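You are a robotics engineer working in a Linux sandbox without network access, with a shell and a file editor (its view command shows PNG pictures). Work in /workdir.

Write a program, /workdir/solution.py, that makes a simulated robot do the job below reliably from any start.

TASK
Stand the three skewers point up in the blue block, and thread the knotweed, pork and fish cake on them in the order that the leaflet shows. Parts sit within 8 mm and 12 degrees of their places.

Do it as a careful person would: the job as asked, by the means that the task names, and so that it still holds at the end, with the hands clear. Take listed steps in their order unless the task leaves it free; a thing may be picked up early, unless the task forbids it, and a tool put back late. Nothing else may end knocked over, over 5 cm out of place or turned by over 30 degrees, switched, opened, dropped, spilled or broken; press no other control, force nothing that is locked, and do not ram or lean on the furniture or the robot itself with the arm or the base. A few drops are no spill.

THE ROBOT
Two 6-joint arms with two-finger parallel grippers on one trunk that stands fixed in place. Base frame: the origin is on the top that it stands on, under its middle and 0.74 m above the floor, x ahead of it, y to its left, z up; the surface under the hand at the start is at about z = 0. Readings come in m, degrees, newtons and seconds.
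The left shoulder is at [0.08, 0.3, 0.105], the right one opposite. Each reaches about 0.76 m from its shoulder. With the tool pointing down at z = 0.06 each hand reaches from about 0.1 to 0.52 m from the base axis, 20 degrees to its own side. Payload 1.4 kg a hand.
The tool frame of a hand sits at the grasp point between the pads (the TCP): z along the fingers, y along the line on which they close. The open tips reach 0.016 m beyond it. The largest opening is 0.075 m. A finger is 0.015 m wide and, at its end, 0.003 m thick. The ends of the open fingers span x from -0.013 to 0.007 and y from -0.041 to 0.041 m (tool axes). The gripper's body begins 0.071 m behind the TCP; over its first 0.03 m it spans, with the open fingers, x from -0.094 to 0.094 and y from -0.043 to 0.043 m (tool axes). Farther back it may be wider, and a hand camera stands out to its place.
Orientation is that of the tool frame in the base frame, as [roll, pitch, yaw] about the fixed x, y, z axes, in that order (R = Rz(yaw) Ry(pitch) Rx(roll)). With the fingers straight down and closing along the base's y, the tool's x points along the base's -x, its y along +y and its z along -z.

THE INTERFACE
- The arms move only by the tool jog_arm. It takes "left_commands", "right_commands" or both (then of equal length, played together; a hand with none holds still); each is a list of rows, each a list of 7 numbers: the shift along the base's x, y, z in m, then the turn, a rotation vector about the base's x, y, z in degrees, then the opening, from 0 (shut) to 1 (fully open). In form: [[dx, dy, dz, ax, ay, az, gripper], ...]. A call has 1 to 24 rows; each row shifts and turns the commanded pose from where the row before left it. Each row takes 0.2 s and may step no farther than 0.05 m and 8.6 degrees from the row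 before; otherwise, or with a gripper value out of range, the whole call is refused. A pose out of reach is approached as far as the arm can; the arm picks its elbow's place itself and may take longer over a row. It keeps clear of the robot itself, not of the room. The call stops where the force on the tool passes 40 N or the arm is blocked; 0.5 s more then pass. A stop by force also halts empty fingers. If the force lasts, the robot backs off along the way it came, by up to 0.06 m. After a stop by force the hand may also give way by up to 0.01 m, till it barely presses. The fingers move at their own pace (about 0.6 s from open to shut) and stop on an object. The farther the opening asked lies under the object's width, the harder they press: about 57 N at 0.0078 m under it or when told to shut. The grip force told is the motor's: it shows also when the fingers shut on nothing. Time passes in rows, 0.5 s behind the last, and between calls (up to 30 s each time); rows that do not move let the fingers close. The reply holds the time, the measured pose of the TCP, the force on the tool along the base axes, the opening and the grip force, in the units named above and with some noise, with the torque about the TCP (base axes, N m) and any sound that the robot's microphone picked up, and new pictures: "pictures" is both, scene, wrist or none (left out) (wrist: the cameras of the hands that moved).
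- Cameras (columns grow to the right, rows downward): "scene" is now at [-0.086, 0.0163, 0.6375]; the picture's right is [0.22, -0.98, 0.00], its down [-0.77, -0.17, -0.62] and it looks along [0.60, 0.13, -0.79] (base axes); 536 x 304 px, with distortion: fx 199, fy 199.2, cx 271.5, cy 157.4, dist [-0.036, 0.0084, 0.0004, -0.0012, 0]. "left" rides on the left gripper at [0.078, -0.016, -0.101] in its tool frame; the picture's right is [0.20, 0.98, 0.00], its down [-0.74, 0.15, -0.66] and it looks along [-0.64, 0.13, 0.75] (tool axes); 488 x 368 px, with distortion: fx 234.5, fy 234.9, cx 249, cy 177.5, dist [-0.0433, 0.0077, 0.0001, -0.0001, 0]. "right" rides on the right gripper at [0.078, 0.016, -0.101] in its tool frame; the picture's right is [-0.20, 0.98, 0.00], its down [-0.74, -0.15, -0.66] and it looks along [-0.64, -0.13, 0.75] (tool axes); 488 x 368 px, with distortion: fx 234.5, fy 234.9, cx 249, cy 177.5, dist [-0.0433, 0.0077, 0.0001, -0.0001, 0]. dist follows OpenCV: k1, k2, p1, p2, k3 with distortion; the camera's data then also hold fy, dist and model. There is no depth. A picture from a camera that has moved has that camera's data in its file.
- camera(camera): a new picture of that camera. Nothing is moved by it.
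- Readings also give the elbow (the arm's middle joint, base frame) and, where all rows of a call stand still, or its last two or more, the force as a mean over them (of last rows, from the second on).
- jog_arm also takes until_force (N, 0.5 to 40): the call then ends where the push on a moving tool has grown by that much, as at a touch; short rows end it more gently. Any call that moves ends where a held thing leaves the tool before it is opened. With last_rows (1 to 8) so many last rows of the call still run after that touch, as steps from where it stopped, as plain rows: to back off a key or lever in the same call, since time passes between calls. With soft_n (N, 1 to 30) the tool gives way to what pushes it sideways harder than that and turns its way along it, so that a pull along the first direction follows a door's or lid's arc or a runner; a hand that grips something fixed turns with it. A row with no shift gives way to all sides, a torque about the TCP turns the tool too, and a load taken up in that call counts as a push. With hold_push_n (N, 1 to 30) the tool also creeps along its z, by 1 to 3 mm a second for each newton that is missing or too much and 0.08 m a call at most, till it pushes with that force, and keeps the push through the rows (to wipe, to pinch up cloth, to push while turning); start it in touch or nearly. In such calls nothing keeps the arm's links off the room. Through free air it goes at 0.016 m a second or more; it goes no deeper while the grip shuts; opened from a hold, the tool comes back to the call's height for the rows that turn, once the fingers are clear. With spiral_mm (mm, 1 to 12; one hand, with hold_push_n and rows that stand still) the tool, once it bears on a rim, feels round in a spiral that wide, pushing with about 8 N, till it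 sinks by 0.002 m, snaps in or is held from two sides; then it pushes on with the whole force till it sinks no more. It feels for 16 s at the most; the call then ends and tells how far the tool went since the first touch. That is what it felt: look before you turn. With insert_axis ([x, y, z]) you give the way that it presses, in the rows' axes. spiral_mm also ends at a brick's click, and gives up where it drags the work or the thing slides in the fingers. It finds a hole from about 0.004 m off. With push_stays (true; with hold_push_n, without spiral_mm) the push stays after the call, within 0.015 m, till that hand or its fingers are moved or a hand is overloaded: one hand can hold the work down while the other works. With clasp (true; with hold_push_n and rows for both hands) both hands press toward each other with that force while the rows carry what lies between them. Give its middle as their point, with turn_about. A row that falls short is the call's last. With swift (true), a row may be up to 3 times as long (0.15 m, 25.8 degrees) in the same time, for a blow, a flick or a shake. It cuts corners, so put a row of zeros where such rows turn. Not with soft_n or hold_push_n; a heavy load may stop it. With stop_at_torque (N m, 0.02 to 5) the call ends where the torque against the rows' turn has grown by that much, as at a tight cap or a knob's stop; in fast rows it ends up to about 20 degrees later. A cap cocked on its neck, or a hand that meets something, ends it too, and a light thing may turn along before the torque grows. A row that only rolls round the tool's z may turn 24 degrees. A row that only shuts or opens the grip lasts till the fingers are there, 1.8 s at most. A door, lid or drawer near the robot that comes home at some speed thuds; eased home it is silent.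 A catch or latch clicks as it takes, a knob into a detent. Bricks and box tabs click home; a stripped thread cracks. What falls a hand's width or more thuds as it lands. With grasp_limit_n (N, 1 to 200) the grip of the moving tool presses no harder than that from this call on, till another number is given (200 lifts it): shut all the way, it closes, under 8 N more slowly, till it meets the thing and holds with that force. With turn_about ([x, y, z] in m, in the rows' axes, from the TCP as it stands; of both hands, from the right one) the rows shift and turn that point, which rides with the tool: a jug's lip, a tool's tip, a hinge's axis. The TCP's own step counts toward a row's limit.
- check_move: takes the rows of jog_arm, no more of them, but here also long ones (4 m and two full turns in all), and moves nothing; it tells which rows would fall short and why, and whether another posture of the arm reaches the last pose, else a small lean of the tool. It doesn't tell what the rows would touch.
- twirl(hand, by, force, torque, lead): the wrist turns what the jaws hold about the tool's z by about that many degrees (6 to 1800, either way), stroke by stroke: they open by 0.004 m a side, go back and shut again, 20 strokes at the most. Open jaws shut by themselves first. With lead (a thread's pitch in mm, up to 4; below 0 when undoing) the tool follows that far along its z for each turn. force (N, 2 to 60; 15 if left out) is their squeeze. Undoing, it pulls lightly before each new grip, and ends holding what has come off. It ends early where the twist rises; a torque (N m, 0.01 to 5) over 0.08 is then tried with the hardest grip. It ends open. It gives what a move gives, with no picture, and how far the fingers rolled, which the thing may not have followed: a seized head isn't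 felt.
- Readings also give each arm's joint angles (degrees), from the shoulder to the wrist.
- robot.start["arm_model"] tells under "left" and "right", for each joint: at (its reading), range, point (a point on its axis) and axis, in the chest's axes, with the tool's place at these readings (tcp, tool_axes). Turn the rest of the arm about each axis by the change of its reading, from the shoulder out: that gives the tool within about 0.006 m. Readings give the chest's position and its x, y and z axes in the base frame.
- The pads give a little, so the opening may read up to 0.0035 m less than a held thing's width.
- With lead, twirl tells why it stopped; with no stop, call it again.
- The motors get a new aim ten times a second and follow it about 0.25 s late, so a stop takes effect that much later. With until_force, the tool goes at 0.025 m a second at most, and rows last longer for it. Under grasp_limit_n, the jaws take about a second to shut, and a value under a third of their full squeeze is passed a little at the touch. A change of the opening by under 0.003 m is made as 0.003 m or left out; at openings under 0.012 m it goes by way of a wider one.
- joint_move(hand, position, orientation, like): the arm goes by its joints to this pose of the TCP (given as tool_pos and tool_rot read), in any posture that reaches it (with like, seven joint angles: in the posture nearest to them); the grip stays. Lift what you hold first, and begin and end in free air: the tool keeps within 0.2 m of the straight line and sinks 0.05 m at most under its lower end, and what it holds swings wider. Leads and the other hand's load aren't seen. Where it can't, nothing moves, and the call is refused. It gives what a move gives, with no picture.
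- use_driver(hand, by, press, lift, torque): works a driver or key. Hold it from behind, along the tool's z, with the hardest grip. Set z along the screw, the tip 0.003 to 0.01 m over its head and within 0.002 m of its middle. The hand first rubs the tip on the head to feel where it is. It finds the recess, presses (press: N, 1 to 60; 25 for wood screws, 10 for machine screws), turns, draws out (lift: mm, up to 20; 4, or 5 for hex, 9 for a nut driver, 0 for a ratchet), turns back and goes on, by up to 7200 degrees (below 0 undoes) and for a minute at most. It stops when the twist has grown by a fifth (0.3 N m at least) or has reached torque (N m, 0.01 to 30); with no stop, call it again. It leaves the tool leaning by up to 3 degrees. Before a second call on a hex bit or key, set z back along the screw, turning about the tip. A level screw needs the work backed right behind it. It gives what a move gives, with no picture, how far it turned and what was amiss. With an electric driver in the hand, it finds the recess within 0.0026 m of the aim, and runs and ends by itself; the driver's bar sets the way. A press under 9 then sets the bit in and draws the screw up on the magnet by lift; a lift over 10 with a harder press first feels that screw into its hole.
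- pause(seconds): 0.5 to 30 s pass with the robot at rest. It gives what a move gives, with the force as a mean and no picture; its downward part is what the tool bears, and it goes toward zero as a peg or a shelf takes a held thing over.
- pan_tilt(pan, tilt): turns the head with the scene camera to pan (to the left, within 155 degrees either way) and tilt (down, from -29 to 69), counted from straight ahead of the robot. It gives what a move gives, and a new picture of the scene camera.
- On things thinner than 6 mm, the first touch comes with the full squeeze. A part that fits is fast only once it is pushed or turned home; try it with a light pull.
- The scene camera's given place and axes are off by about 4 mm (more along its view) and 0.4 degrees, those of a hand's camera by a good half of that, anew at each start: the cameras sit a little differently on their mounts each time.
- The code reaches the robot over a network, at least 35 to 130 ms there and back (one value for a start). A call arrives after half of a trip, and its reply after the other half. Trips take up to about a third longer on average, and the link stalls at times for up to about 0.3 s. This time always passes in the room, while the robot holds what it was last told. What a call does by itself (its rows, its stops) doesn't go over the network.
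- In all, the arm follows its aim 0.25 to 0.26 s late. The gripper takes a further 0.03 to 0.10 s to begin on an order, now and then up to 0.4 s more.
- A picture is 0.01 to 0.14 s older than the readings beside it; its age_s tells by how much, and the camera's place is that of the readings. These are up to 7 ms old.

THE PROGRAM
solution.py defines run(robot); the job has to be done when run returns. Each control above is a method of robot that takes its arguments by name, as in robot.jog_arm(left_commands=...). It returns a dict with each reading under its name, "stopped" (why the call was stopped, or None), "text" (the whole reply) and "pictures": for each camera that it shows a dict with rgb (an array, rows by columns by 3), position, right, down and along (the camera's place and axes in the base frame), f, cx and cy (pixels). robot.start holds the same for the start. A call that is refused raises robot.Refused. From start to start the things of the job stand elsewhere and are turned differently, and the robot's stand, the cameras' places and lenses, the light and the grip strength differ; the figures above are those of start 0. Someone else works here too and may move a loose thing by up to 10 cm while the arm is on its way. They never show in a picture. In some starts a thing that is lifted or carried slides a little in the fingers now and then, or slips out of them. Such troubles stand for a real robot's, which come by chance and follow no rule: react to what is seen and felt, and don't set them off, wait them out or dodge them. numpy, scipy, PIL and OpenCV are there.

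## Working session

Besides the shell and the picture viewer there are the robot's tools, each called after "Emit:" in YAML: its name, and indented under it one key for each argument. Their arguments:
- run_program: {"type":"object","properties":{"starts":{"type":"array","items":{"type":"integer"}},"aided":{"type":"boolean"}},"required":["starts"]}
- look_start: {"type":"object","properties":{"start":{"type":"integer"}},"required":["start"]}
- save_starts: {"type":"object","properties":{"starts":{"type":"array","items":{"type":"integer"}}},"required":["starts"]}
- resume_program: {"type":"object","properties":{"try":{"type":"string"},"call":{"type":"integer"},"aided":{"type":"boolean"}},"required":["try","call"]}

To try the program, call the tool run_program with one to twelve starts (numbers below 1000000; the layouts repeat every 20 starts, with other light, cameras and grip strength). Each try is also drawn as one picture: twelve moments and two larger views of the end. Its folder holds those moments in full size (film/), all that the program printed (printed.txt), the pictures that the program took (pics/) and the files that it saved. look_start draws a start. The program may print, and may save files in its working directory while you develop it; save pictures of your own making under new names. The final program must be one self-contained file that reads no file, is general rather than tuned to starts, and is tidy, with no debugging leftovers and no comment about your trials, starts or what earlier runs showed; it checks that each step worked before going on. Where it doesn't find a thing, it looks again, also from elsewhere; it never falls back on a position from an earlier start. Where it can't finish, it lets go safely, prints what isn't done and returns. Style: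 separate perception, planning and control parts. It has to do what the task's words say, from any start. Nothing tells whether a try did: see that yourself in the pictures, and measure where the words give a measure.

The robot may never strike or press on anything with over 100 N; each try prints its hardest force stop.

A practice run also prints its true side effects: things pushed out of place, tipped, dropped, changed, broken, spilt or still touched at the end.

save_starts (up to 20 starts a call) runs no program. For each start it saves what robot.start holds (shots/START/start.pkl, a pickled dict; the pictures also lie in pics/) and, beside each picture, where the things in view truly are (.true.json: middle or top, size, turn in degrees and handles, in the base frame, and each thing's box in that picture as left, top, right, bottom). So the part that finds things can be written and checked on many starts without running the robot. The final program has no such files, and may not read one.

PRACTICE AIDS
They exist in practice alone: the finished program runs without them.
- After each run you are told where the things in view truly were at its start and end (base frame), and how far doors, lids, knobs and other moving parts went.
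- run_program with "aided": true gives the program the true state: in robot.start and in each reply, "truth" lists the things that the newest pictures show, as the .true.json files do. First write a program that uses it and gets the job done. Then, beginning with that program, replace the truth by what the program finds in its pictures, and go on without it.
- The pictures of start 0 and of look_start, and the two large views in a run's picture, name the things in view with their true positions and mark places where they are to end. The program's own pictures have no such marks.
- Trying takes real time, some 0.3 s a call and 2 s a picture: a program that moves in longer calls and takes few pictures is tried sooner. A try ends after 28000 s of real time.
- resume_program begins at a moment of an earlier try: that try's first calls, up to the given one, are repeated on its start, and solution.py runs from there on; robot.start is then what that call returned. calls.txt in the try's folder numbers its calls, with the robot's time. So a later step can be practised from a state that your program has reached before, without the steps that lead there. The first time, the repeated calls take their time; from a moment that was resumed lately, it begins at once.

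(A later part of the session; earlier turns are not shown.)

```bash
cd /workdir; cat dev/src/10_vision.py
```

```text
# =========================================================================================
# Perception
# =========================================================================================

JITTER = np.r_[[0.06 * DEG] * 3, [0.0003] * 3]


def sample(image, pixels):
    """An image's values at fractional pixels (..., 2)."""
    flat = np.asarray(pixels, np.float32).reshape(-1, 2)
    padded = np.resize(flat, (len(flat) // 1024 + 1, 1024, 2))
    values = cv2.remap(image, padded, None, cv2.INTER_LINEAR, borderMode=cv2.BORDER_REPLICATE)
    values = values.reshape(-1, *image.shape[2:])[:len(flat)]
    return values.reshape(*np.shape(pixels)[:-1], *image.shape[2:])


class Picture:
    """An undistorted picture, its colours, and where its camera is believed to be."""

    def __init__(self, camera, data, posture=None):
        self.camera = camera
        axes = Rotation.from_matrix(np.transpose([data["right"], data["down"], data["along"]]))
        self.given = self.pose = frame(axes.as_matrix(), data["position"])
        self.posture, self.jitter = posture, JITTER
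        self.focus = np.array([data["f"], data.get("fy", data["f"])])
        self.centre = np.array([data["cx"], data["cy"]])
        matrix = np.array([[self.focus[0], 0, self.centre[0]], [0, self.focus[1], self.centre[1]],
                           [0, 0, 1]])
        self.size = np.array(data["rgb"].shape[1::-1])
        maps = cv2.initUndistortRectifyMap(matrix, np.asarray(data.get("dist", np.zeros(5))), None,
                                           matrix, tuple(self.size), cv2.CV_32FC1)
        self.rgb = cv2.remap(data["rgb"], *maps, cv2.INTER_CUBIC).astype(np.float32)
        self.cover = np.full(self.rgb.shape[:2], 9, np.float32)
        self.likeness = {}

        smooth = cv2.GaussianBlur(self.rgb, (0, 0), 0.7)
        red, green, blue = np.moveaxis(np.log(smooth + 6), -1, 0)
        self.light, warm, lush = smooth.mean(-1), red - blue, green - (red + blue) / 2
        grey = (self.light > 70) & (smooth.max(-1) < 245) & (abs(warm - 0.08) < 0.33)
        grey &= abs(lush) < 0.12
        self.warm = warm - (np.median(warm[grey]) if grey.any() else 0)
        self.lush = lush - (np.median(lush[grey]) if grey.any() else 0)
        self.tones = np.log(cv2.GaussianBlur(self.rgb, (0, 0), 0.5) + 25)

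    @property
    def eye(self):
        return self.pose[:3, 3]

    def like(self, kind):
        """How much each pixel has the colour of a kind of thing, from 0 to 1."""
        if kind not in self.likeness:
            self.likeness[kind] = COLOURS[kind](self).astype(np.float32)
        return self.likeness[kind]

    def tinted(self, hue, width, faint, full):
        off = abs(np.degrees(np.arctan2(self.lush, self.warm)) - hue)
        return ramp(np.hypot(self.lush, self.warm), faint, full) * ramp(-off, -2 * width, -width)

    def blue_print(self):
        paper = cv2.morphologyEx(self.light, cv2.MORPH_CLOSE, np.ones((41, 41)))
        return ramp(-self.warm, 0.02, 0.2) * ramp(1 - self.light / (paper + 1), 0.2, 0.4)

    def glitter(self):
        slopes = [cv2.Sobel(self.tones.mean(-1), cv2.CV_32F, *order) for order in ((1, 0), (0, 1))]
        return cv2.GaussianBlur(ramp(np.hypot(*slopes), 0.1, 0.5), (0, 0), 1)

    def flatten(self, local):
        return local[..., :2] / np.maximum(local[..., 2:], 1e-3) * self.focus + self.centre

    def project(self, points):
        return self.flatten(apply(inverse(self.pose), points))

    def rays(self, pixels):
        flat = (np.asarray(pixels) - self.centre) / self.focus
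        return np.concatenate([flat, np.ones_like(flat[..., :1])], -1) @ self.pose[:3, :3].T

    def shows(self, local, border=3):
        """Which points, in the camera's frame, lie in the picture with nothing before them."""
        pixels = self.flatten(local)
        inside = ((pixels > border) & (pixels < self.size - 1 - border)).all(-1)
        column, row = np.moveaxis(np.clip(pixels + 0.5, 0, self.size - 1).astype(int), -1, 0)
        return inside & (local[..., 2] > 0.02) & (local[..., 2] < self.cover[row, column])

    def sees(self, points, border=3):
        return self.shows(apply(inverse(self.pose), points), border)

    def is_near(self, points):
        """Which points are near enough, and seen steeply enough, to make out small things."""
        sight = self.eye - points
        return (length(sight) < 0.42) & (unit(sight)[..., 2] > 0.45)

    def hide_behind(self, spheres):
        """Notes how far the view reaches at each pixel before it meets one of the spheres."""
        self.cover[:] = 9
        local = apply(inverse(self.pose), spheres[:, :3])
        for i in np.argsort(-local[:, 2] - spheres[:, 3]):
            (x, y, depth), radius = local[i], spheres[i, 3]
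            if depth > 1.2 * radius and np.hypot(x, y) < 2 * depth:
                across = self.focus[0] * radius / depth
                axes = 16 * across * np.array([length(local[i]) / depth, 1])
                cv2.ellipse(self.cover, tuple((16 * self.flatten(local[i])).astype(int)),
                            tuple(axes.astype(int)), np.degrees(np.arctan2(y, x)), 0, 360,
                            float(depth + radius), -1, cv2.LINE_8, 4)


COLOURS = {
    "block": lambda p: np.sqrt(ramp(-p.warm, 0.04, 0.3)) * ramp(p.light, 30, 50),
    "holder": lambda p: ramp(p.warm, 0.35, 0.6) * ramp(-p.lush, -0.12, -0.03),
    "leaflet": Picture.blue_print,
    "tray": Picture.glitter,
    "skewer": lambda p: p.tinted(15, 6, 0.08, 0.4),
    "knotweed": lambda p: p.tinted(43, 12, 0.05, 0.25),
    "pork": lambda p: p.tinted(-27, 10, 0.04, 0.18),
    "fish cake": lambda p: p.tinted(5, 12, 0.02, 0.15),
}


def prism(section, low, high, step, place=np.eye(4)):
    """Points along a convex prism's edges, each with its two faces' normals and its run."""
    corners = np.c_[section, np.zeros(len(section))]
    sides = unit(np.cross(np.roll(corners, -1, 0) - corners, UP))
    rows = []
    for i, (corner, after) in enumerate(zip(corners, np.roll(corners, -1, 0))):
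        for start, end, *faces in ((corner + high * UP, after + high * UP, UP, sides[i]),
                                   (corner + low * UP, after + low * UP, -UP, sides[i]),
                                   (corner + low * UP, corner + high * UP, sides[i - 1], sides[i])):
            count = int(length(end - start) / step) + 1
            run = unit(np.cross(*faces)) * length(end - start) / count
            rows += [[start + (k + 0.5) / count * (end - start), *faces, run] for k in range(count)]
    return np.array(rows) @ place[:3, :3].T + np.outer([1, 0, 0, 0], place[:3, 3])


class Solid:
    """A thing of one colour, made of prisms, as a camera sees its edges."""

    SHARP = 0.0

    def __init__(self, kind, *prisms):
        self.kind = kind
        self.points, self.first, self.second, self.runs = np.swapaxes(np.concatenate(prisms), 0, 1)

    def outline(self, poses, creases=False):
        """The edge points seen from a camera, for poses (k, 4, 4) in that camera's frame.

        Gives the index of the pose and of the point, the point in the camera's frame, the
        outward normal in the picture, the edge's seen length, and whether it is on the rim.
        """
        sight = inverse(poses)[:, None, :3, 3] - self.points
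        first, second = ((sight * normals).sum(-1) > 0 for normals in (self.first, self.second))
        k, n = np.nonzero((first | second) if creases else (first != second))
        rotations = poses[k, :3, :3]
        local = -np.einsum("nij,nj->ni", rotations, sight[k, n])
        outward = np.cross(self.runs[n], unit(sight[k, n])) * np.where(first[k, n], 1, -1)[:, None]
        normals = unit(np.einsum("nij,nj->ni", rotations[:, :2], outward))
        return k, n, local, normals, length(outward), first[k, n] != second[k, n]

    def contrast(self, picture, poses, gap):
        """For each pose, how well the outline parts this kind's colour from others.

        Gives the match, up to 1 for a perfect one in full view, and the share that is in view.
        """
        k, _, local, normals, weights, _ = self.outline(inverse(picture.pose) @ poses)
        pixels, like = picture.flatten(local), picture.like(self.kind)
        seen = weights * picture.shows(local) / np.bincount(k, weights, len(poses))[k]
        inner, outer = pixels - gap * normals, pixels + gap * normals
        step = sample(like, inner) - sample(like, outer)
        if self.SHARP:
            jump = length(sample(picture.tones, inner) - sample(picture.tones, outer))
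            jump /= np.sqrt(gap)
            coloured = np.sqrt(sample(like, pixels - max(gap, 1.5) * normals))
            step += self.SHARP * (1.4 * coloured * jump / (jump + 0.35) - step)
        return np.bincount(k, seen * step, len(poses)), np.bincount(k, seen, len(poses))

    def share_seen(self, picture, pose):
        return self.contrast(picture, pose[None], 1.5)[1][0]

    def edges(self, picture, pose, reach):
        """Finds the edges within some pixels of where they should be."""
        wide = reach > 3
        _, n, local, normals, _, rim = self.outline((inverse(picture.pose) @ pose)[None], not wide)
        keep = picture.shows(local, 5) & (wide | (self.points[n, 2] > 0.008))
        points, normals, rim = self.points[n[keep]], normals[keep], rim[keep]
        pixels, like = picture.flatten(local[keep]), picture.like(self.kind)
        steps = np.arange(-reach - 1.5, reach + 1.51, 0.5)
        lines = pixels[:, None] + steps[:, None] * normals[:, None]
        if wide:
            values = sample(like, lines)
            slopes = 28 * (values[:, :-4] - values[:, 4:])
        else:
            across = (normals[:, ::-1] * [1, -1])[:, None]
            values = np.mean([sample(picture.rgb, lines + d * across)
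                              for d in (-1.5, -0.5, 0.5, 1.5)], 0)
            change = unit(values[:, :4].mean(1) - values[:, -4:].mean(1))
            slopes = np.einsum("nsc,nc->ns", values[:, 1:-3] - values[:, 3:-1], change)
        peak = np.clip(slopes.argmax(1), 1, slopes.shape[1] - 2)
        before, top, after = (slopes[np.arange(len(peak)), peak + d] for d in (-1, 0, 1))
        between = 0.5 * (before - after) / np.minimum(before - 2 * top + after, -1e-6)
        found = pixels + (steps[2 + peak] + 0.5 * np.clip(between, -1, 1))[:, None] * normals
        good = (top > 4) & (top >= before) & (top >= after)
        good &= (sample(like, found - 3 * normals) > 0.25)
        good &= rim | (sample(like, found + 3 * normals) > 0.3)
        return Edges(points[good], normals[good], found[good], np.minimum(top[good] / 25, 1))


class Skewer(Solid):
    """A skewer from its foot along z, the wide side of its paddle along x."""

    SHARP = 0.5

    def __init__(self, low):
        paddle = [prism(rectangle(*PADDLE[:2]), 0, PADDLE[2], 0.0015)] if low < PADDLE[2] else []
        point = SKEWER_LENGTH - 0.008
        shaft = prism(circle(SKEWER_RADIUS, 8), max(low, PADDLE[2]), point, 0.005)
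        shaft = shaft[abs(shaft[:, 1, 2]) < 0.5]
        tip = prism(circle(SKEWER_RADIUS / 2, 6), point, SKEWER_LENGTH - 0.001, 0.003)
        super().__init__("skewer", *paddle, shaft, tip[tip[:, 1, 2] > -0.5])


class Ring(Solid):
    """A ring about its middle, its hole along z, perhaps squeezed to a width along y."""

    SHARP = 0.5

    def __init__(self, kind, width=1.0):
        self.radius, self.height = RING_SIZE[kind]
        self.shape = disc(1.0) * [1, min(width / (2 * self.radius), 1), 1]
        super().__init__(kind, prism(self.radius * self.shape[:, :2], -self.height / 2,
                                     self.height / 2, 0.007))

    def end_face(self, picture, poses):
        """Evidence for or against the hole and the near rim of the end that faces the camera."""
        local = inverse(picture.pose) @ poses
        facing = -(unit(local[:, :3, 3]) * local[:, :3, 2]).sum(-1)
        end = shifted(local, np.sign(facing)[:, None] * self.height / 2 * local[:, :3, 2])
        hole, face = (apply(end, self.shape * (HOLE_RADIUS + d)) for d in (-0.0016, 0.002))
        dark, bright = (sample(picture.tones, picture.flatten(p)).mean(-1) for p in (hole, face))
        coloured = np.sqrt(sample(picture.like(self.kind), picture.flatten(face)))
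        evidence = np.tanh(1.5 * (bright - dark)) * (0.5 + 0.5 * coloured) - 0.15
        evidence = (evidence * picture.shows(face)).mean(1)

        rim = apply(end, self.shape * self.radius)
        near = ramp(-(unit(rim - end[:, None, :3, 3]) * unit(rim)).sum(-1), 0, 0.6)
        down = unit(picture.flatten(local[:, :3, 3]) - picture.flatten(end[:, :3, 3]))[:, None]
        above, below = (sample(picture.tones, picture.flatten(rim) + d * down) for d in (-1, 1))
        crease = (np.tanh(3 * length(above - below)) - 0.4) * near * picture.shows(rim)
        return (0.3 * evidence + 0.2 * crease.mean(1)) * ramp(abs(facing), 0.08, 0.25)

    def contrast(self, picture, poses, gap):
        match, seen = super().contrast(picture, poses, gap)
        return match + self.end_face(picture, poses), seen


@dataclass
class Edges:
    """Points of a solid, and the lines in a picture on which they were found."""
    points: np.ndarray
    normals: np.ndarray
    pixels: np.ndarray
    weights: np.ndarray

    def misfit(self, picture, pose):
        """Distances from the lines in pixels, the points, and the distances' gradients."""
        points = apply(pose, self.points)
        local = apply(inverse(picture.pose), points)
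        pull = self.normals * picture.focus / local[:, 2:]
        gradients = np.c_[pull, -(pull * local[:, :2]).sum(1) / local[:, 2]]
        distances = ((picture.flatten(local) - self.pixels) * self.normals).sum(1)
        return distances, points, gradients @ picture.pose[:3, :3].T


def rectangle(length_, width):
    return np.array([(1, -1), (1, 1), (-1, 1), (-1, -1)]) * [length_ / 2, width / 2]


def circle(radius, count=12):
    angles = np.linspace(0, 2 * np.pi, count, endpoint=False)
    return radius * np.c_[np.cos(angles), np.sin(angles)]


def disc(radius):
    """Points round the origin on a level."""
    return np.c_[circle(radius), np.zeros(12)]


CARD_FACE = frame(turn([0, CARD_LEAN, 0]) @ np.array([[0, 0, -1], [-1, 0, 0], [0, 1, 0]]))
BOXES = {kind: Solid(kind, prism(rectangle(*size[:2]), 0, size[2], 0.005))
         for kind, size in BOX_SIZE.items()}
BLUE_PRINT = Solid("leaflet", *(prism(patch, -1e-4, 0, 0.008, CARD_FACE) for patch in BLUE_PATCHES))
SOLIDS = {"skewer": Skewer(0), **{kind: Ring(kind) for kind in RING_SIZE}}


def search(score, spread, gaps, count=400):
    """The offset that scores best, among those to be expected from a spread (size x ways).

    score(offsets, gap) rates many offsets; each gap is one round, narrower than the last.
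    """
    random = np.random.default_rng(0)
    ways = spread.shape[1]
    best, cloud = np.zeros((1, ways)), np.eye(ways) * 1.3
    for i, gap in enumerate(gaps):
        draws = random.standard_normal((count if i else 3 * count, ways)) @ cloud.T
< truncated lines 302-350 >
...picture.focus[0]
    passed = 0.5 + 0.5 * np.tanh((steps - borders[..., None]) / blur)
    bands, alike = -np.diff(passed, axis=1, prepend=1, append=0), np.array([0, 0.14, -0.14, 0])
    sums = bands @ colours
    tints = np.linalg.solve(bands @ np.swapaxes(bands, 1, 2) + np.outer(alike, alike), sums)
    residues = ((colours ** 2).sum() - (tints * sums).sum((1, 2))) / colours.size
    return np.log(residues.reshape(len(twists), -1).min(1) + 0.5)


def paddle_twist(pictures, pose):
    """How far a skewer is twisted about its axis from a pose."""
    twists = DEG * np.arange(-20, 21)
    cost = 7 * sum(paddle_misfits(picture, pose, twists) for picture in pictures)
    cost += 0.5 * (twists / (7 * DEG)) ** 2
    return np.average(twists, weights=np.exp(cost.min() - cost))


def table_spots(step, height):
    """Points at a height all over the part of the table that the arms reach."""
    return np.stack(grid(np.arange(0, 0.55, step), np.arange(-0.62, 0.62, step), [height]), -1)


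def ring_guesses(picture, kind, ground):
    """Likely poses of rings of a kind that stand or lie on points of the ground."""
    solid, scale = SOLIDS[kind], picture.focus[0] / np.median(length(ground - picture.eye))
    like = cv2.blur(picture.like(kind), (int(0.01 * scale) + 1,) * 2)
    filling = sample(like, picture.project(ground + UP * solid.height / 2))
    spots = ground[np.argsort(-filling)[:min(3000, (filling > 0.3).sum())]]
    stances = [frame(origin=UP * solid.height / 2)]
    stances += [along([*axis, 0], UP * solid.radius) for axis in circle(1, 16)[:8]]
    if not len(spots):
        return
    rated = np.array([solid.contrast(picture, shifted(stance, spots), 0.0025 * scale)[0]
                      for stance in stances])
    for _ in range(9):
        if rated.max() < 0.2:
            return
        apart = length(spots - spots[rated.max(0).argmax()])
        near = np.where(apart < 0.012, rated, -1)
        yield shifted(stances[0], spots[near[0].argmax()])
        yield shifted(stances[1 + near[1:].max(1).argmax()], spots[near[1:].max(0).argmax()])
        rated[:, apart < 0.016] = -1


def is_standing(pose):
    return abs(pose[2, 2]) > 0.7


def refine_ring(picture, kind, pose):
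    """Betters a loose ring's pose and gives the match; lying counts as the less likely stance."""
    lying = not is_standing(pose)
    pose, match = fit([picture], SOLIDS[kind], pose, frame(origin=pose[:3, 3]),
                      [0, 0, 12 * DEG * lying, 0.002, 0.002, 0], (2, 1.5, 1, 1))
    return pose, match - 0.06 * lying


def find_rings(picture, ground):
    """The rings in full view on points of the ground as (pose, match, kind), the best first."""
    ground = ground[picture.sees(ground + 0.011 * UP, 8) & picture.is_near(ground)]
    found = [(*refine_ring(picture, kind, pose), kind) for kind in RING_SIZE if len(ground)
             for pose in ring_guesses(picture, kind, ground)]
    kept = []
    for pose, match, kind in sorted(found, key=lambda entry: -entry[1]):
        for other, better, name in kept:
            apart = (pose - other)[:3, 3]
            if better > match + 0.08:
                apart = np.cross(apart, unit(pose[:3, 3] - picture.eye))
            if length(apart) < 0.85 * (RING_SIZE[kind][0] + RING_SIZE[name][0]):
                break
        else:
            if SOLIDS[kind].share_seen(picture, pose) > 0.8:
                kept.append((pose, match, kind))
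    return kept


def find_lying_skewer(picture):
    """The pose and match of the likeliest skewer that lies about in a picture."""
    step, level = 0.0015, 0.015
    spots = table_spots(step, level)
    colour = sample(picture.like("skewer"), picture.project(spots))
    colour *= picture.sees(spots) & picture.is_near(spots)
    colour = colour.reshape(len(np.unique(spots[:, 0])), -1)
    x, y = (a.reshape(101, 101) for a in grid(*[step * np.arange(-50, 51)] * 2))
    lines = []
    for run in circle(1, 120)[:60]:
        off = abs(x * run[1] - y * run[0])
        ridge = ramp(-off, -0.003, -0.001) - 0.5 * ramp(-abs(off - 0.007), -0.003, -0.001)
        response = cv2.filter2D(colour, -1, ridge * (np.hypot(x, y) < SKEWER_LENGTH / 2))
        lines.append((response.max(), spots[response.argmax()], np.r_[run, 0]))
    _, middle, run = max(lines, key=lambda line: line[0])
    fits, sight = [], middle - picture.eye
    for height, way in itertools.product((0.003, 0.02, 0.042), (run, -run)):
        centre = frame(np.c_[np.cross(UP, way), UP, way],
                       middle + sight * (height - level) / sight[2])
        pose = centre @ frame(origin=-UP * SKEWER_LENGTH / 2)
        fits.append(fit([picture], SOLIDS["skewer"], pose, centre,
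                        [6 * DEG, 1.5 * DEG, 0, 0.0015, 0.003, 0.012], (4, 3, 2, 2, 1.5, 1, 1)))
    return max(fits, key=lambda entry: entry[1] * SOLIDS["skewer"].share_seen(picture, entry[0]))


def refine_place(pictures, solid, place, doubt, gaps):
    """Betters a thing's x, y and yaw on the table; gives them and the match."""
    def score(offsets, gap):
        poses = on_table(*(place + offsets).T)
        return np.mean([solid.contrast(picture, poses, gap)[0] for picture in pictures], 0)

    offset = search(score, np.diag(doubt), gaps, 150)
    return place + offset, score(offset[None], gaps[-1])[0]


def find_on_table(picture, solid, yaws):
    """Searches the table for a large thing; gives its x, y, yaw and the match."""
    places = np.stack(grid(np.arange(0.05, 0.58, 0.01), np.arange(-0.35, 0.45, 0.01), yaws), -1)
    top = np.flatnonzero(solid.first[:, 2] > 0.3)
    top = top[::len(top) // 14]
    inner = solid.points[top] - 0.01 * solid.second[top]
    filling = sample(picture.like(solid.kind), picture.project(apply(on_table(*places.T), inner)))
    places = places[np.argsort(-filling.mean(1))[:2500]]
    rough = places[solid.contrast(picture, on_table(*places.T), 2.5)[0].argmax()]
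    return refine_place([picture], solid, rough, [0.008, 0.008, 5 * DEG], (2.5, 2, 1.5, 1.5))


def find_heap(picture, kind):
    """Roughly where most of a kind's colour lies on the table."""
    spots = np.stack(grid(np.arange(0.05, 0.55, 0.004), np.arange(-0.6, 0.6, 0.004), [0.015]), -1)
    colour = sample(picture.like(kind), picture.project(spots)) ** 2 * picture.sees(spots)
    amount = cv2.GaussianBlur(colour.reshape(125, -1), (0, 0), 12, borderType=cv2.BORDER_CONSTANT)
    return spots[amount.argmax()]


def find_tray(pictures, guesses):
    """The pose of a tray near one of some places, from the glitter along its rim."""
    def rim(inset):
        half, run = np.array(TRAY_SIZE[:2]) / 2 - inset, np.linspace(-0.75, 0.75, 9)
        sides = np.r_[np.c_[grid(run, [-1, 1])].T, np.c_[grid([-1, 1], run)].T] * half
        return np.c_[sides, np.full(len(sides), TRAY_SIZE[2] - 0.002)]

    def score(places, gap):
        poses, total = on_table(*places.T), 0
        on, off = (apply(poses, rim(inset)) for inset in (0.004, -0.003 - 0.004 * gap))
        for picture in pictures:
            inner, outer = (sample(picture.like("tray"), picture.project(p)) for p in (on, off))
            total += ((inner - outer) * picture.sees(on) * picture.sees(off)).mean(1)
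        return total

    places = np.array([guess + search(lambda offsets, gap: score(guess + offsets, gap),
                                      np.diag([0.02, 0.02, 15 * DEG]), (3, 3, 2, 2, 1, 1), 600)
                       for guess in np.array(guesses)])
    return on_table(*places[score(places, 1).argmax()])


def is_elsewhere(picture, solid, place):
    """Whether a large thing is missing from a picture, or fits much better in another place."""
    (match,), (seen,) = solid.contrast(picture, on_table(*place)[None], 2)
    if seen < 0.25:
        return False
    other, better = refine_place([picture], solid, place, [0.015, 0.015, 5 * DEG], (8, 6, 4, 3, 2))
    apart = length((other - place) * [1, 1, 0.1]) > 0.005
    return match < 0.12 * seen or (apart and better > 1.4 * match + 0.08)


def drawn_rings(card):
    """Where the leaflet draws the rings of the finished stacks, stack by stack from below."""
    spots = DRAWN_STACKS[:, None] + np.arange(LAYERS)[:, None] * DRAWN_RING_STEP
    return apply(card @ CARD_FACE, spots.reshape(-1, 3))


def read_leaflet(picture, card):
    """The kinds of ring on each skewer from below, or None if the drawing is not clear."""
    spots = drawn_rings(card)
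    warm, lush = (sample(tint, picture.project(spots)) for tint in (picture.warm, picture.lush))
    off = abs(np.degrees(np.arctan2(lush, warm))[:, None] - list(DRAWN_HUES.values()))
    if not picture.sees(spots).all() or off.min(1).max() > 11 or np.hypot(warm, lush).min() < 0.18:
        return None
    return np.array(list(DRAWN_HUES))[off.argmin(1)].reshape(-1, LAYERS).tolist()


class Survey:
    """One estimate of the arms' errors, the head camera's, and where block and holder stand.

    Each picture adds the edges of the two boxes. They are solved for together until settle()
    folds them into the prior.
    """

    PART = {"left": slice(0, 30), "right": slice(30, 60), "scene": slice(60, 66),
            "block": slice(66, 69), "holder": slice(69, 72)}
    UNKNOWN_PLACE = np.array([0.01, 0.01, 4 * DEG])

    def __init__(self, models):
        self.models = models
        self.prior = np.r_[ArmModel.USUAL, ArmModel.USUAL, np.zeros(12)]
        self.prior_spread = np.diag(np.r_[ArmModel.SPREAD, ArmModel.SPREAD, [0.4 * DEG] * 3,
                                          [0.004] * 3, self.UNKNOWN_PLACE, self.UNKNOWN_PLACE] ** 2)
        self.state, self.spread, self.sights = self.prior.copy(), self.prior_spread.copy(), {}
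        for side, model in models.items():
            model.errors = self.state[self.PART[side]]

    def pose(self, kind):
        return on_table(*self.state[self.PART[kind]])

    def settle(self):
        self.prior, self.prior_spread, self.sights = self.state.copy(), self.spread.copy(), {}

    def loosen(self, kind, doubt, place=None):
        """Allows for a box having moved, to a given place or by a little."""
        part = self.PART[kind]
        if place is not None:
            self.state[part] = place
        self.spread[part, part] += np.diag(np.square(doubt))
        self.settle()

    def predict(self, picture):
        """The pose of a picture's camera, and the twist that each unknown gives it."""
        part, effect = self.PART[picture.camera], np.zeros((6, len(self.state)))
        if picture.posture is None:
            pose, effect[:, part] = nudged(picture.given, self.state[part]), np.eye(6)
        else:
            q, play, reading = picture.posture
            pose, effect[:, part] = self.models[picture.camera].camera(
                q, play, inverse(reading) @ picture.given)
        return pose, effect

    def equations(self, picture, found, noise):
        """A picture's normal equations, over the unknowns and then its own jitter."""
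        pose, effect = self.predict(picture)
        jitter = self.sights[picture][1]
        picture.pose = nudged(pose, jitter)
        size = len(self.state)
        matrix = np.diag(np.r_[np.zeros(size), picture.jitter ** -2])
        vector = np.r_[np.zeros(size), jitter * picture.jitter ** -2]
        for kind, edges in found.items():
            box = self.pose(kind)
            distances, points, gradients = edges.misfit(picture, box)
            own = -np.c_[np.cross(points - picture.eye, gradients), gradients]
            rows = np.c_[own @ effect, own]
            rows[:, self.PART[kind]] = np.c_[gradients[:, :2],
                                             np.cross(points - box[:3, 3], gradients)[:, 2]]
            weights = edges.weights / (noise ** 2 + distances ** 2)
            matrix += rows.T @ (rows * weights[:, None])
            vector += rows.T @ (weights * distances)
        return matrix, vector

    def solve(self, noise=0.6, rounds=2):
        size, trust = len(self.state), np.linalg.inv(self.prior_spread)
        for _ in range(rounds):
            matrix, vector, rests = trust.copy(), trust @ (self.state - self.prior), []
            for picture, (found, _) in self.sights.items():
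                m, v = self.equations(picture, found, noise)
                rest = np.linalg.solve(m[size:, size:], np.c_[m[size:, :size], v[size:]])
                matrix += m[:size, :size] - m[:size, size:] @ rest[:, :-1]
                vector += v[:size] - m[:size, size:] @ rest[:, -1]
                rests.append(rest)
            self.spread = np.linalg.inv(matrix)
            step = -self.spread @ vector
            self.state += step
            for (picture, (_, jitter)), rest in zip(self.sights.items(), rests):
                jitter -= rest @ np.r_[step, 1]
                picture.pose = nudged(self.predict(picture)[0], jitter)

    def lock_on(self, picture):
        """Where the boxes seem to stand, searched as far as the estimate leaves them open."""
        effect, poses = self.predict(picture)[1], {}
        for kind, solid in BOXES.items():
            box = poses[kind] = self.pose(kind)
            relative = -effect
            relative[3:] -= np.cross(effect[:3].T, box[:3, 3] - picture.eye).T
            relative[[3, 4, 2], self.PART[kind]] = np.eye(3)
            spread = np.linalg.cholesky(relative @ self.spread @ relative.T
                                        + np.diag(picture.jitter ** 2))
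            if length(spread[3:].ravel()) > 0.002:
                poses[kind] = nudged(box, search(
                    lambda twists, gap: solid.contrast(picture, nudged(box, twists), gap)[0],
                    spread, (7, 5, 4, 3, 2), 200))
        return poses

    def add(self, picture, hiding):
        """Takes a picture in, given what may hide the boxes; names those that have moved."""
        before = self.state.copy(), self.spread.copy()
        poses, found = self.lock_on(picture), {}
        self.sights[picture] = found, np.zeros(6)
        for kind, solid in BOXES.items():
            match, seen = solid.contrast(picture, poses[kind][None], 3)
            if seen > 0.2 and match > 0.25 * seen:
                found[kind] = solid.edges(picture, poses[kind], 5)
        for noise in (20, 4, 1.5):
            self.solve(noise, 1)
        picture.hide_behind(hiding())
        for reach in (4, 2.5, 2):
            for kind in found:
                found[kind] = BOXES[kind].edges(picture, self.pose(kind), reach)
            self.solve(max(reach / 4, 0.6))
        astray = [kind for kind, solid in BOXES.items()
                  if is_elsewhere(picture, solid, self.state[self.PART[kind]])]
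        if astray:
            del self.sights[picture]
            self.state[:], self.spread = before
            picture.pose = self.predict(picture)[0]
        return [kind for kind in astray if picture.is_near(self.pose(kind)[:3, 3])
                and BOXES[kind].share_seen(picture, self.pose(kind)) > 0.5]
```

```bash
cd /workdir; sed -n 298,352p dev/src/10_vision.py; cat dev/ed.py; cat dev/x12.py; cat tmp/g.py; cat tmp/stub.py
```

```text
    ways = spread.shape[1]
    best, cloud = np.zeros((1, ways)), np.eye(ways) * 1.3
    for i, gap in enumerate(gaps):
        draws = random.standard_normal((count if i else 3 * count, ways)) @ cloud.T
        tried = np.vstack([best, draws + best[random.integers(len(best), size=len(draws))]])
        rated = score(tried @ spread.T, gap) - 0.004 * (tried ** 2).sum(1)
        best = tried[np.argsort(-rated)[:max(count // 25, 2 * ways)]]
        cloud = np.linalg.cholesky(0.5 * np.cov(best.T) + 0.1 * cloud @ cloud.T)
    return spread @ best[0]


def fit(pictures, solid, pose, pivot, doubt, gaps=(3, 2.5, 2, 1.5, 1.5, 1, 1, 1, 1)):
    """Betters a thing's pose; gives it and the match where the thing is in view.

    doubt holds how far it may be turned about, and shifted along, the axes of the pivot pose.
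    """
    def moved(twists):
        return nudged(pivot, twists) @ inverse(pivot) @ pose

    def score(twists, gap):
        return sum(solid.contrast(p, moved(twists), gap)[0] for p in pictures)

    spread = (np.kron(np.eye(2), pivot[:3, :3]) * doubt)[:, np.flatnonzero(doubt)]
    best = moved(search(score, spread, gaps, 50 * spread.shape[1]))
    return best, match_of(pictures, solid, best)


def match_of(pictures, solid, pose):
    match, seen = np.sum([solid.contrast(p, pose[None], 1.5) for p in pictures], 0)[:, 0]
    return match / max(seen, 0.25)


def paddle_misfits(picture, pose, twists):
    """For each twist of a skewer about its axis, how badly the paddle fits a picture.

    The colours across the paddle are taken to come in four even bands: two faces and the ground.
    """
    eye = apply(inverse(pose), picture.eye)
    outline, across = np.c_[rectangle(*PADDLE[:2]), np.zeros(4)], unit(np.cross(UP, eye))
    steps = np.linspace(-1, 1, 41) * ((outline @ across).max() + 0.003)
    end = min(0.001 + 0.0055 * eye[2] / length(eye[:2]), 0.011)
    heights = np.linspace(end, PADDLE[2] - end, 16)
    points = apply(pose, heights[:, None, None] * UP + steps[:, None] * across)
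    if picture.sees(points).mean() < 0.9:
        return np.zeros(len(twists))
    colours = 255 * ((sample(picture.rgb, picture.project(points)).clip(1) / 255) ** 2.2).mean(0)

    twist, shift = grid(twists, np.linspace(-0.0015, 0.0015, 21))
    corners = apply(on_table(0, 0, twist), outline)
    half = (corners @ across).max(1) - 0.0001
    crease = corners[np.arange(len(corners)), (corners @ eye).argmax(1)] @ across
    borders = np.c_[-half, np.clip(crease, -half, half), half] + shift[:, None]
    blur = 0.82 * length(eye) / picture.focus[0]
    passed = 0.5 + 0.5 * np.tanh((steps - borders[..., None]) / blur)
    bands, alike = -np.diff(passed, axis=1, prepend=1, append=0), np.array([0, 0.14, -0.14, 0])
import glob
def sub(old,new,cnt=1):
    hits=[f for f in sorted(glob.glob('/workdir/dev/src/*.py')) if old in open(f).read()]
    assert len(hits)==1 and (open(hits[0]).read().count(old)==cnt),(hits,old[:70])
    s=open(hits[0]).read();open(hits[0],'w').write(s.replace(old,new))
def fn(name,new,cls=None):
    """replace a function or method by name"""
    import ast
    for f in sorted(glob.glob('/workdir/dev/src/*.py')):
        s=open(f).read();t=ast.parse(s)
        body=t.body if cls is None else next((n.body for n in t.body if isinstance(n,ast.ClassDef) and n.name==cls),[])
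        for n in body:
            if isinstance(n,(ast.FunctionDef,ast.ClassDef)) and n.name==name:
                L=s.split('\n');a=min([n.lineno]+[d.lineno for d in n.decorator_list])-1;b=n.end_lineno
                if not new:
                    while b<len(L)-1 and not L[b].strip(): b+=1
                L[a:b]=new.strip('\n').split('\n') if new else []
                open(f,'w').write('\n'.join(L));return
    raise KeyError(name)
"""pork: shallow closings, with lifts, repeated until it dents"""
import wrap,sol,pickle,os
from sol import *
import wrap
from wrap import note
VARIANTS=[(200,26.4,0),(200,25.8,0),(1,26.2,0),(1,25.4,0),(200,25.2,0),(1,24,1)]
def carry_out(self):
    world,hands=self.world,self.hands.values()
    rnd=np.random.default_rng(int(self.link.readings['left_tool_pos'][2]*1e4)+int(self.link.readings['right_tool_pos'][0]*1e5));index=int(rnd.integers(6))
    self.overview()
    world.things=[Thing("skewer","holder",in_slot("holder",i)[0]) for i in range(SKEWERS)]
    self.attempt(self.take_stock)
    hand=self.hands['right'];self.attempt(self.calibrate,self.hands['left'],2);self.attempt(self.calibrate,hand,5)
    world.stacks=[Stack(['pork']*4) for _ in range(3)]
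    self.attempt(self.scan_trays)
    self.rest(self.hands['left'])
    def go(w,n=2,**k):
        t=self.link.readings['time_s'];hand.jaws=w/1000;st=hand.send(np.zeros((n,6)),**k)
        return '%.1f/%.1f%s'%(hand.opening*1000,hand.read('grasp_force'),'!'*bool(st))
    def truth(p):
        r=self.link.call('camera',camera='right');return min((t for t in r['truth'] if t['name']=='pork roll'),key=lambda t:length(np.array(t['centre'])-p),default=None)
    f=lambda:'>%.1f/%.1f'%(hand.opening*1000,hand.read('grasp_force'))
    for k,ring in enumerate(sorted(world.loose('pork'),key=lambda r:-r.local[1,3])):
        v=VARIANTS[(index+2*k+(k>1))%len(VARIANTS)];out=[];zero=0
        try:
            poses=dict(ring_grasps(ring.local))[30];g=ring_gaps(world,hand,ring,poses,.039)
            best=np.argsort(-(np.minimum(g,.006)-strain(hand,poses)))[0]
            pick=Pick(0,hand,ring,inverse(ring.local)@poses[best],.039,RING_LIFT);pl=ring.local
            world.note_rings(self.approach(pick));goal=shifted(poses[best],(ring.local-pl)[:3,3])
            hand.slide(shifted(goal,.03*UP));hand.slide(goal,.008);hand.settle(goal,PAD,.001,2)
            goal0=goal;c=ring.local[:3,3]
            for cyc in range(36):
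                goal=on_table(c[0],c[1],rnd.uniform(-15,15)*DEG)@on_table(-c[0],-c[1],0)@goal0@frame(origin=[0,rnd.uniform(-.0012,.0012),0])
                hand.slide(goal,.008)
                r=go(v[1],6 if v[0]<9 else 2,grasp_limit_n=v[0])
                if v[2]: r+='|'+go(hand.opening*1000-.2,1,grasp_limit_n=200)
                hand.slide(shifted(goal,.03*UP),.007);r+=f()
                low=hand.read('grasp_force')<.35
                if low or cyc%12==0:
                    t=truth(hand.pose[:3,3]);z=t['centre'][2]*1000 if t else -1;r+='(z%.0f)'%z
                    zero=zero+1 if z<20 else 0
                else: zero=0
                out.append(r)
                if zero>2: break
                if zero: go(36,grasp_limit_n=200)
                hand.slide(shifted(goal,.001*UP),.006)
                go(float(rnd.choice([34,39])),grasp_limit_n=200)
            go(39,grasp_limit_n=200);hand.slide(shifted(goal,.045*UP))
        except Setback as e: note('G SET',e)
        note('G',k,v,len(out),*out)
Job.carry_out=carry_out
run=wrap.run
import glob,re,sys
rows=[]
for f in sorted(glob.glob(f'/workdir/runs/{sys.argv[1]}_*/notes.txt')):
    for l in open(f):
        m=re.match(r'\[\d+\] G (\d) (\(.*?\)) (\d+) (.*)',l)
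        if m: rows.append((m[2],f.split('/')[-2][9:],m[1],m[3],m[4].split()))
n=int(sys.argv[2])
for v,s,k,c,o in sorted(rows): print(v,'s'+s,k,'n='+c,' '.join(o if len(o)<=2*n else o[:n]+['...']+o[-n:]))
import sys
sys.path.insert(0,'/workdir/dev')
from wrap import run
```

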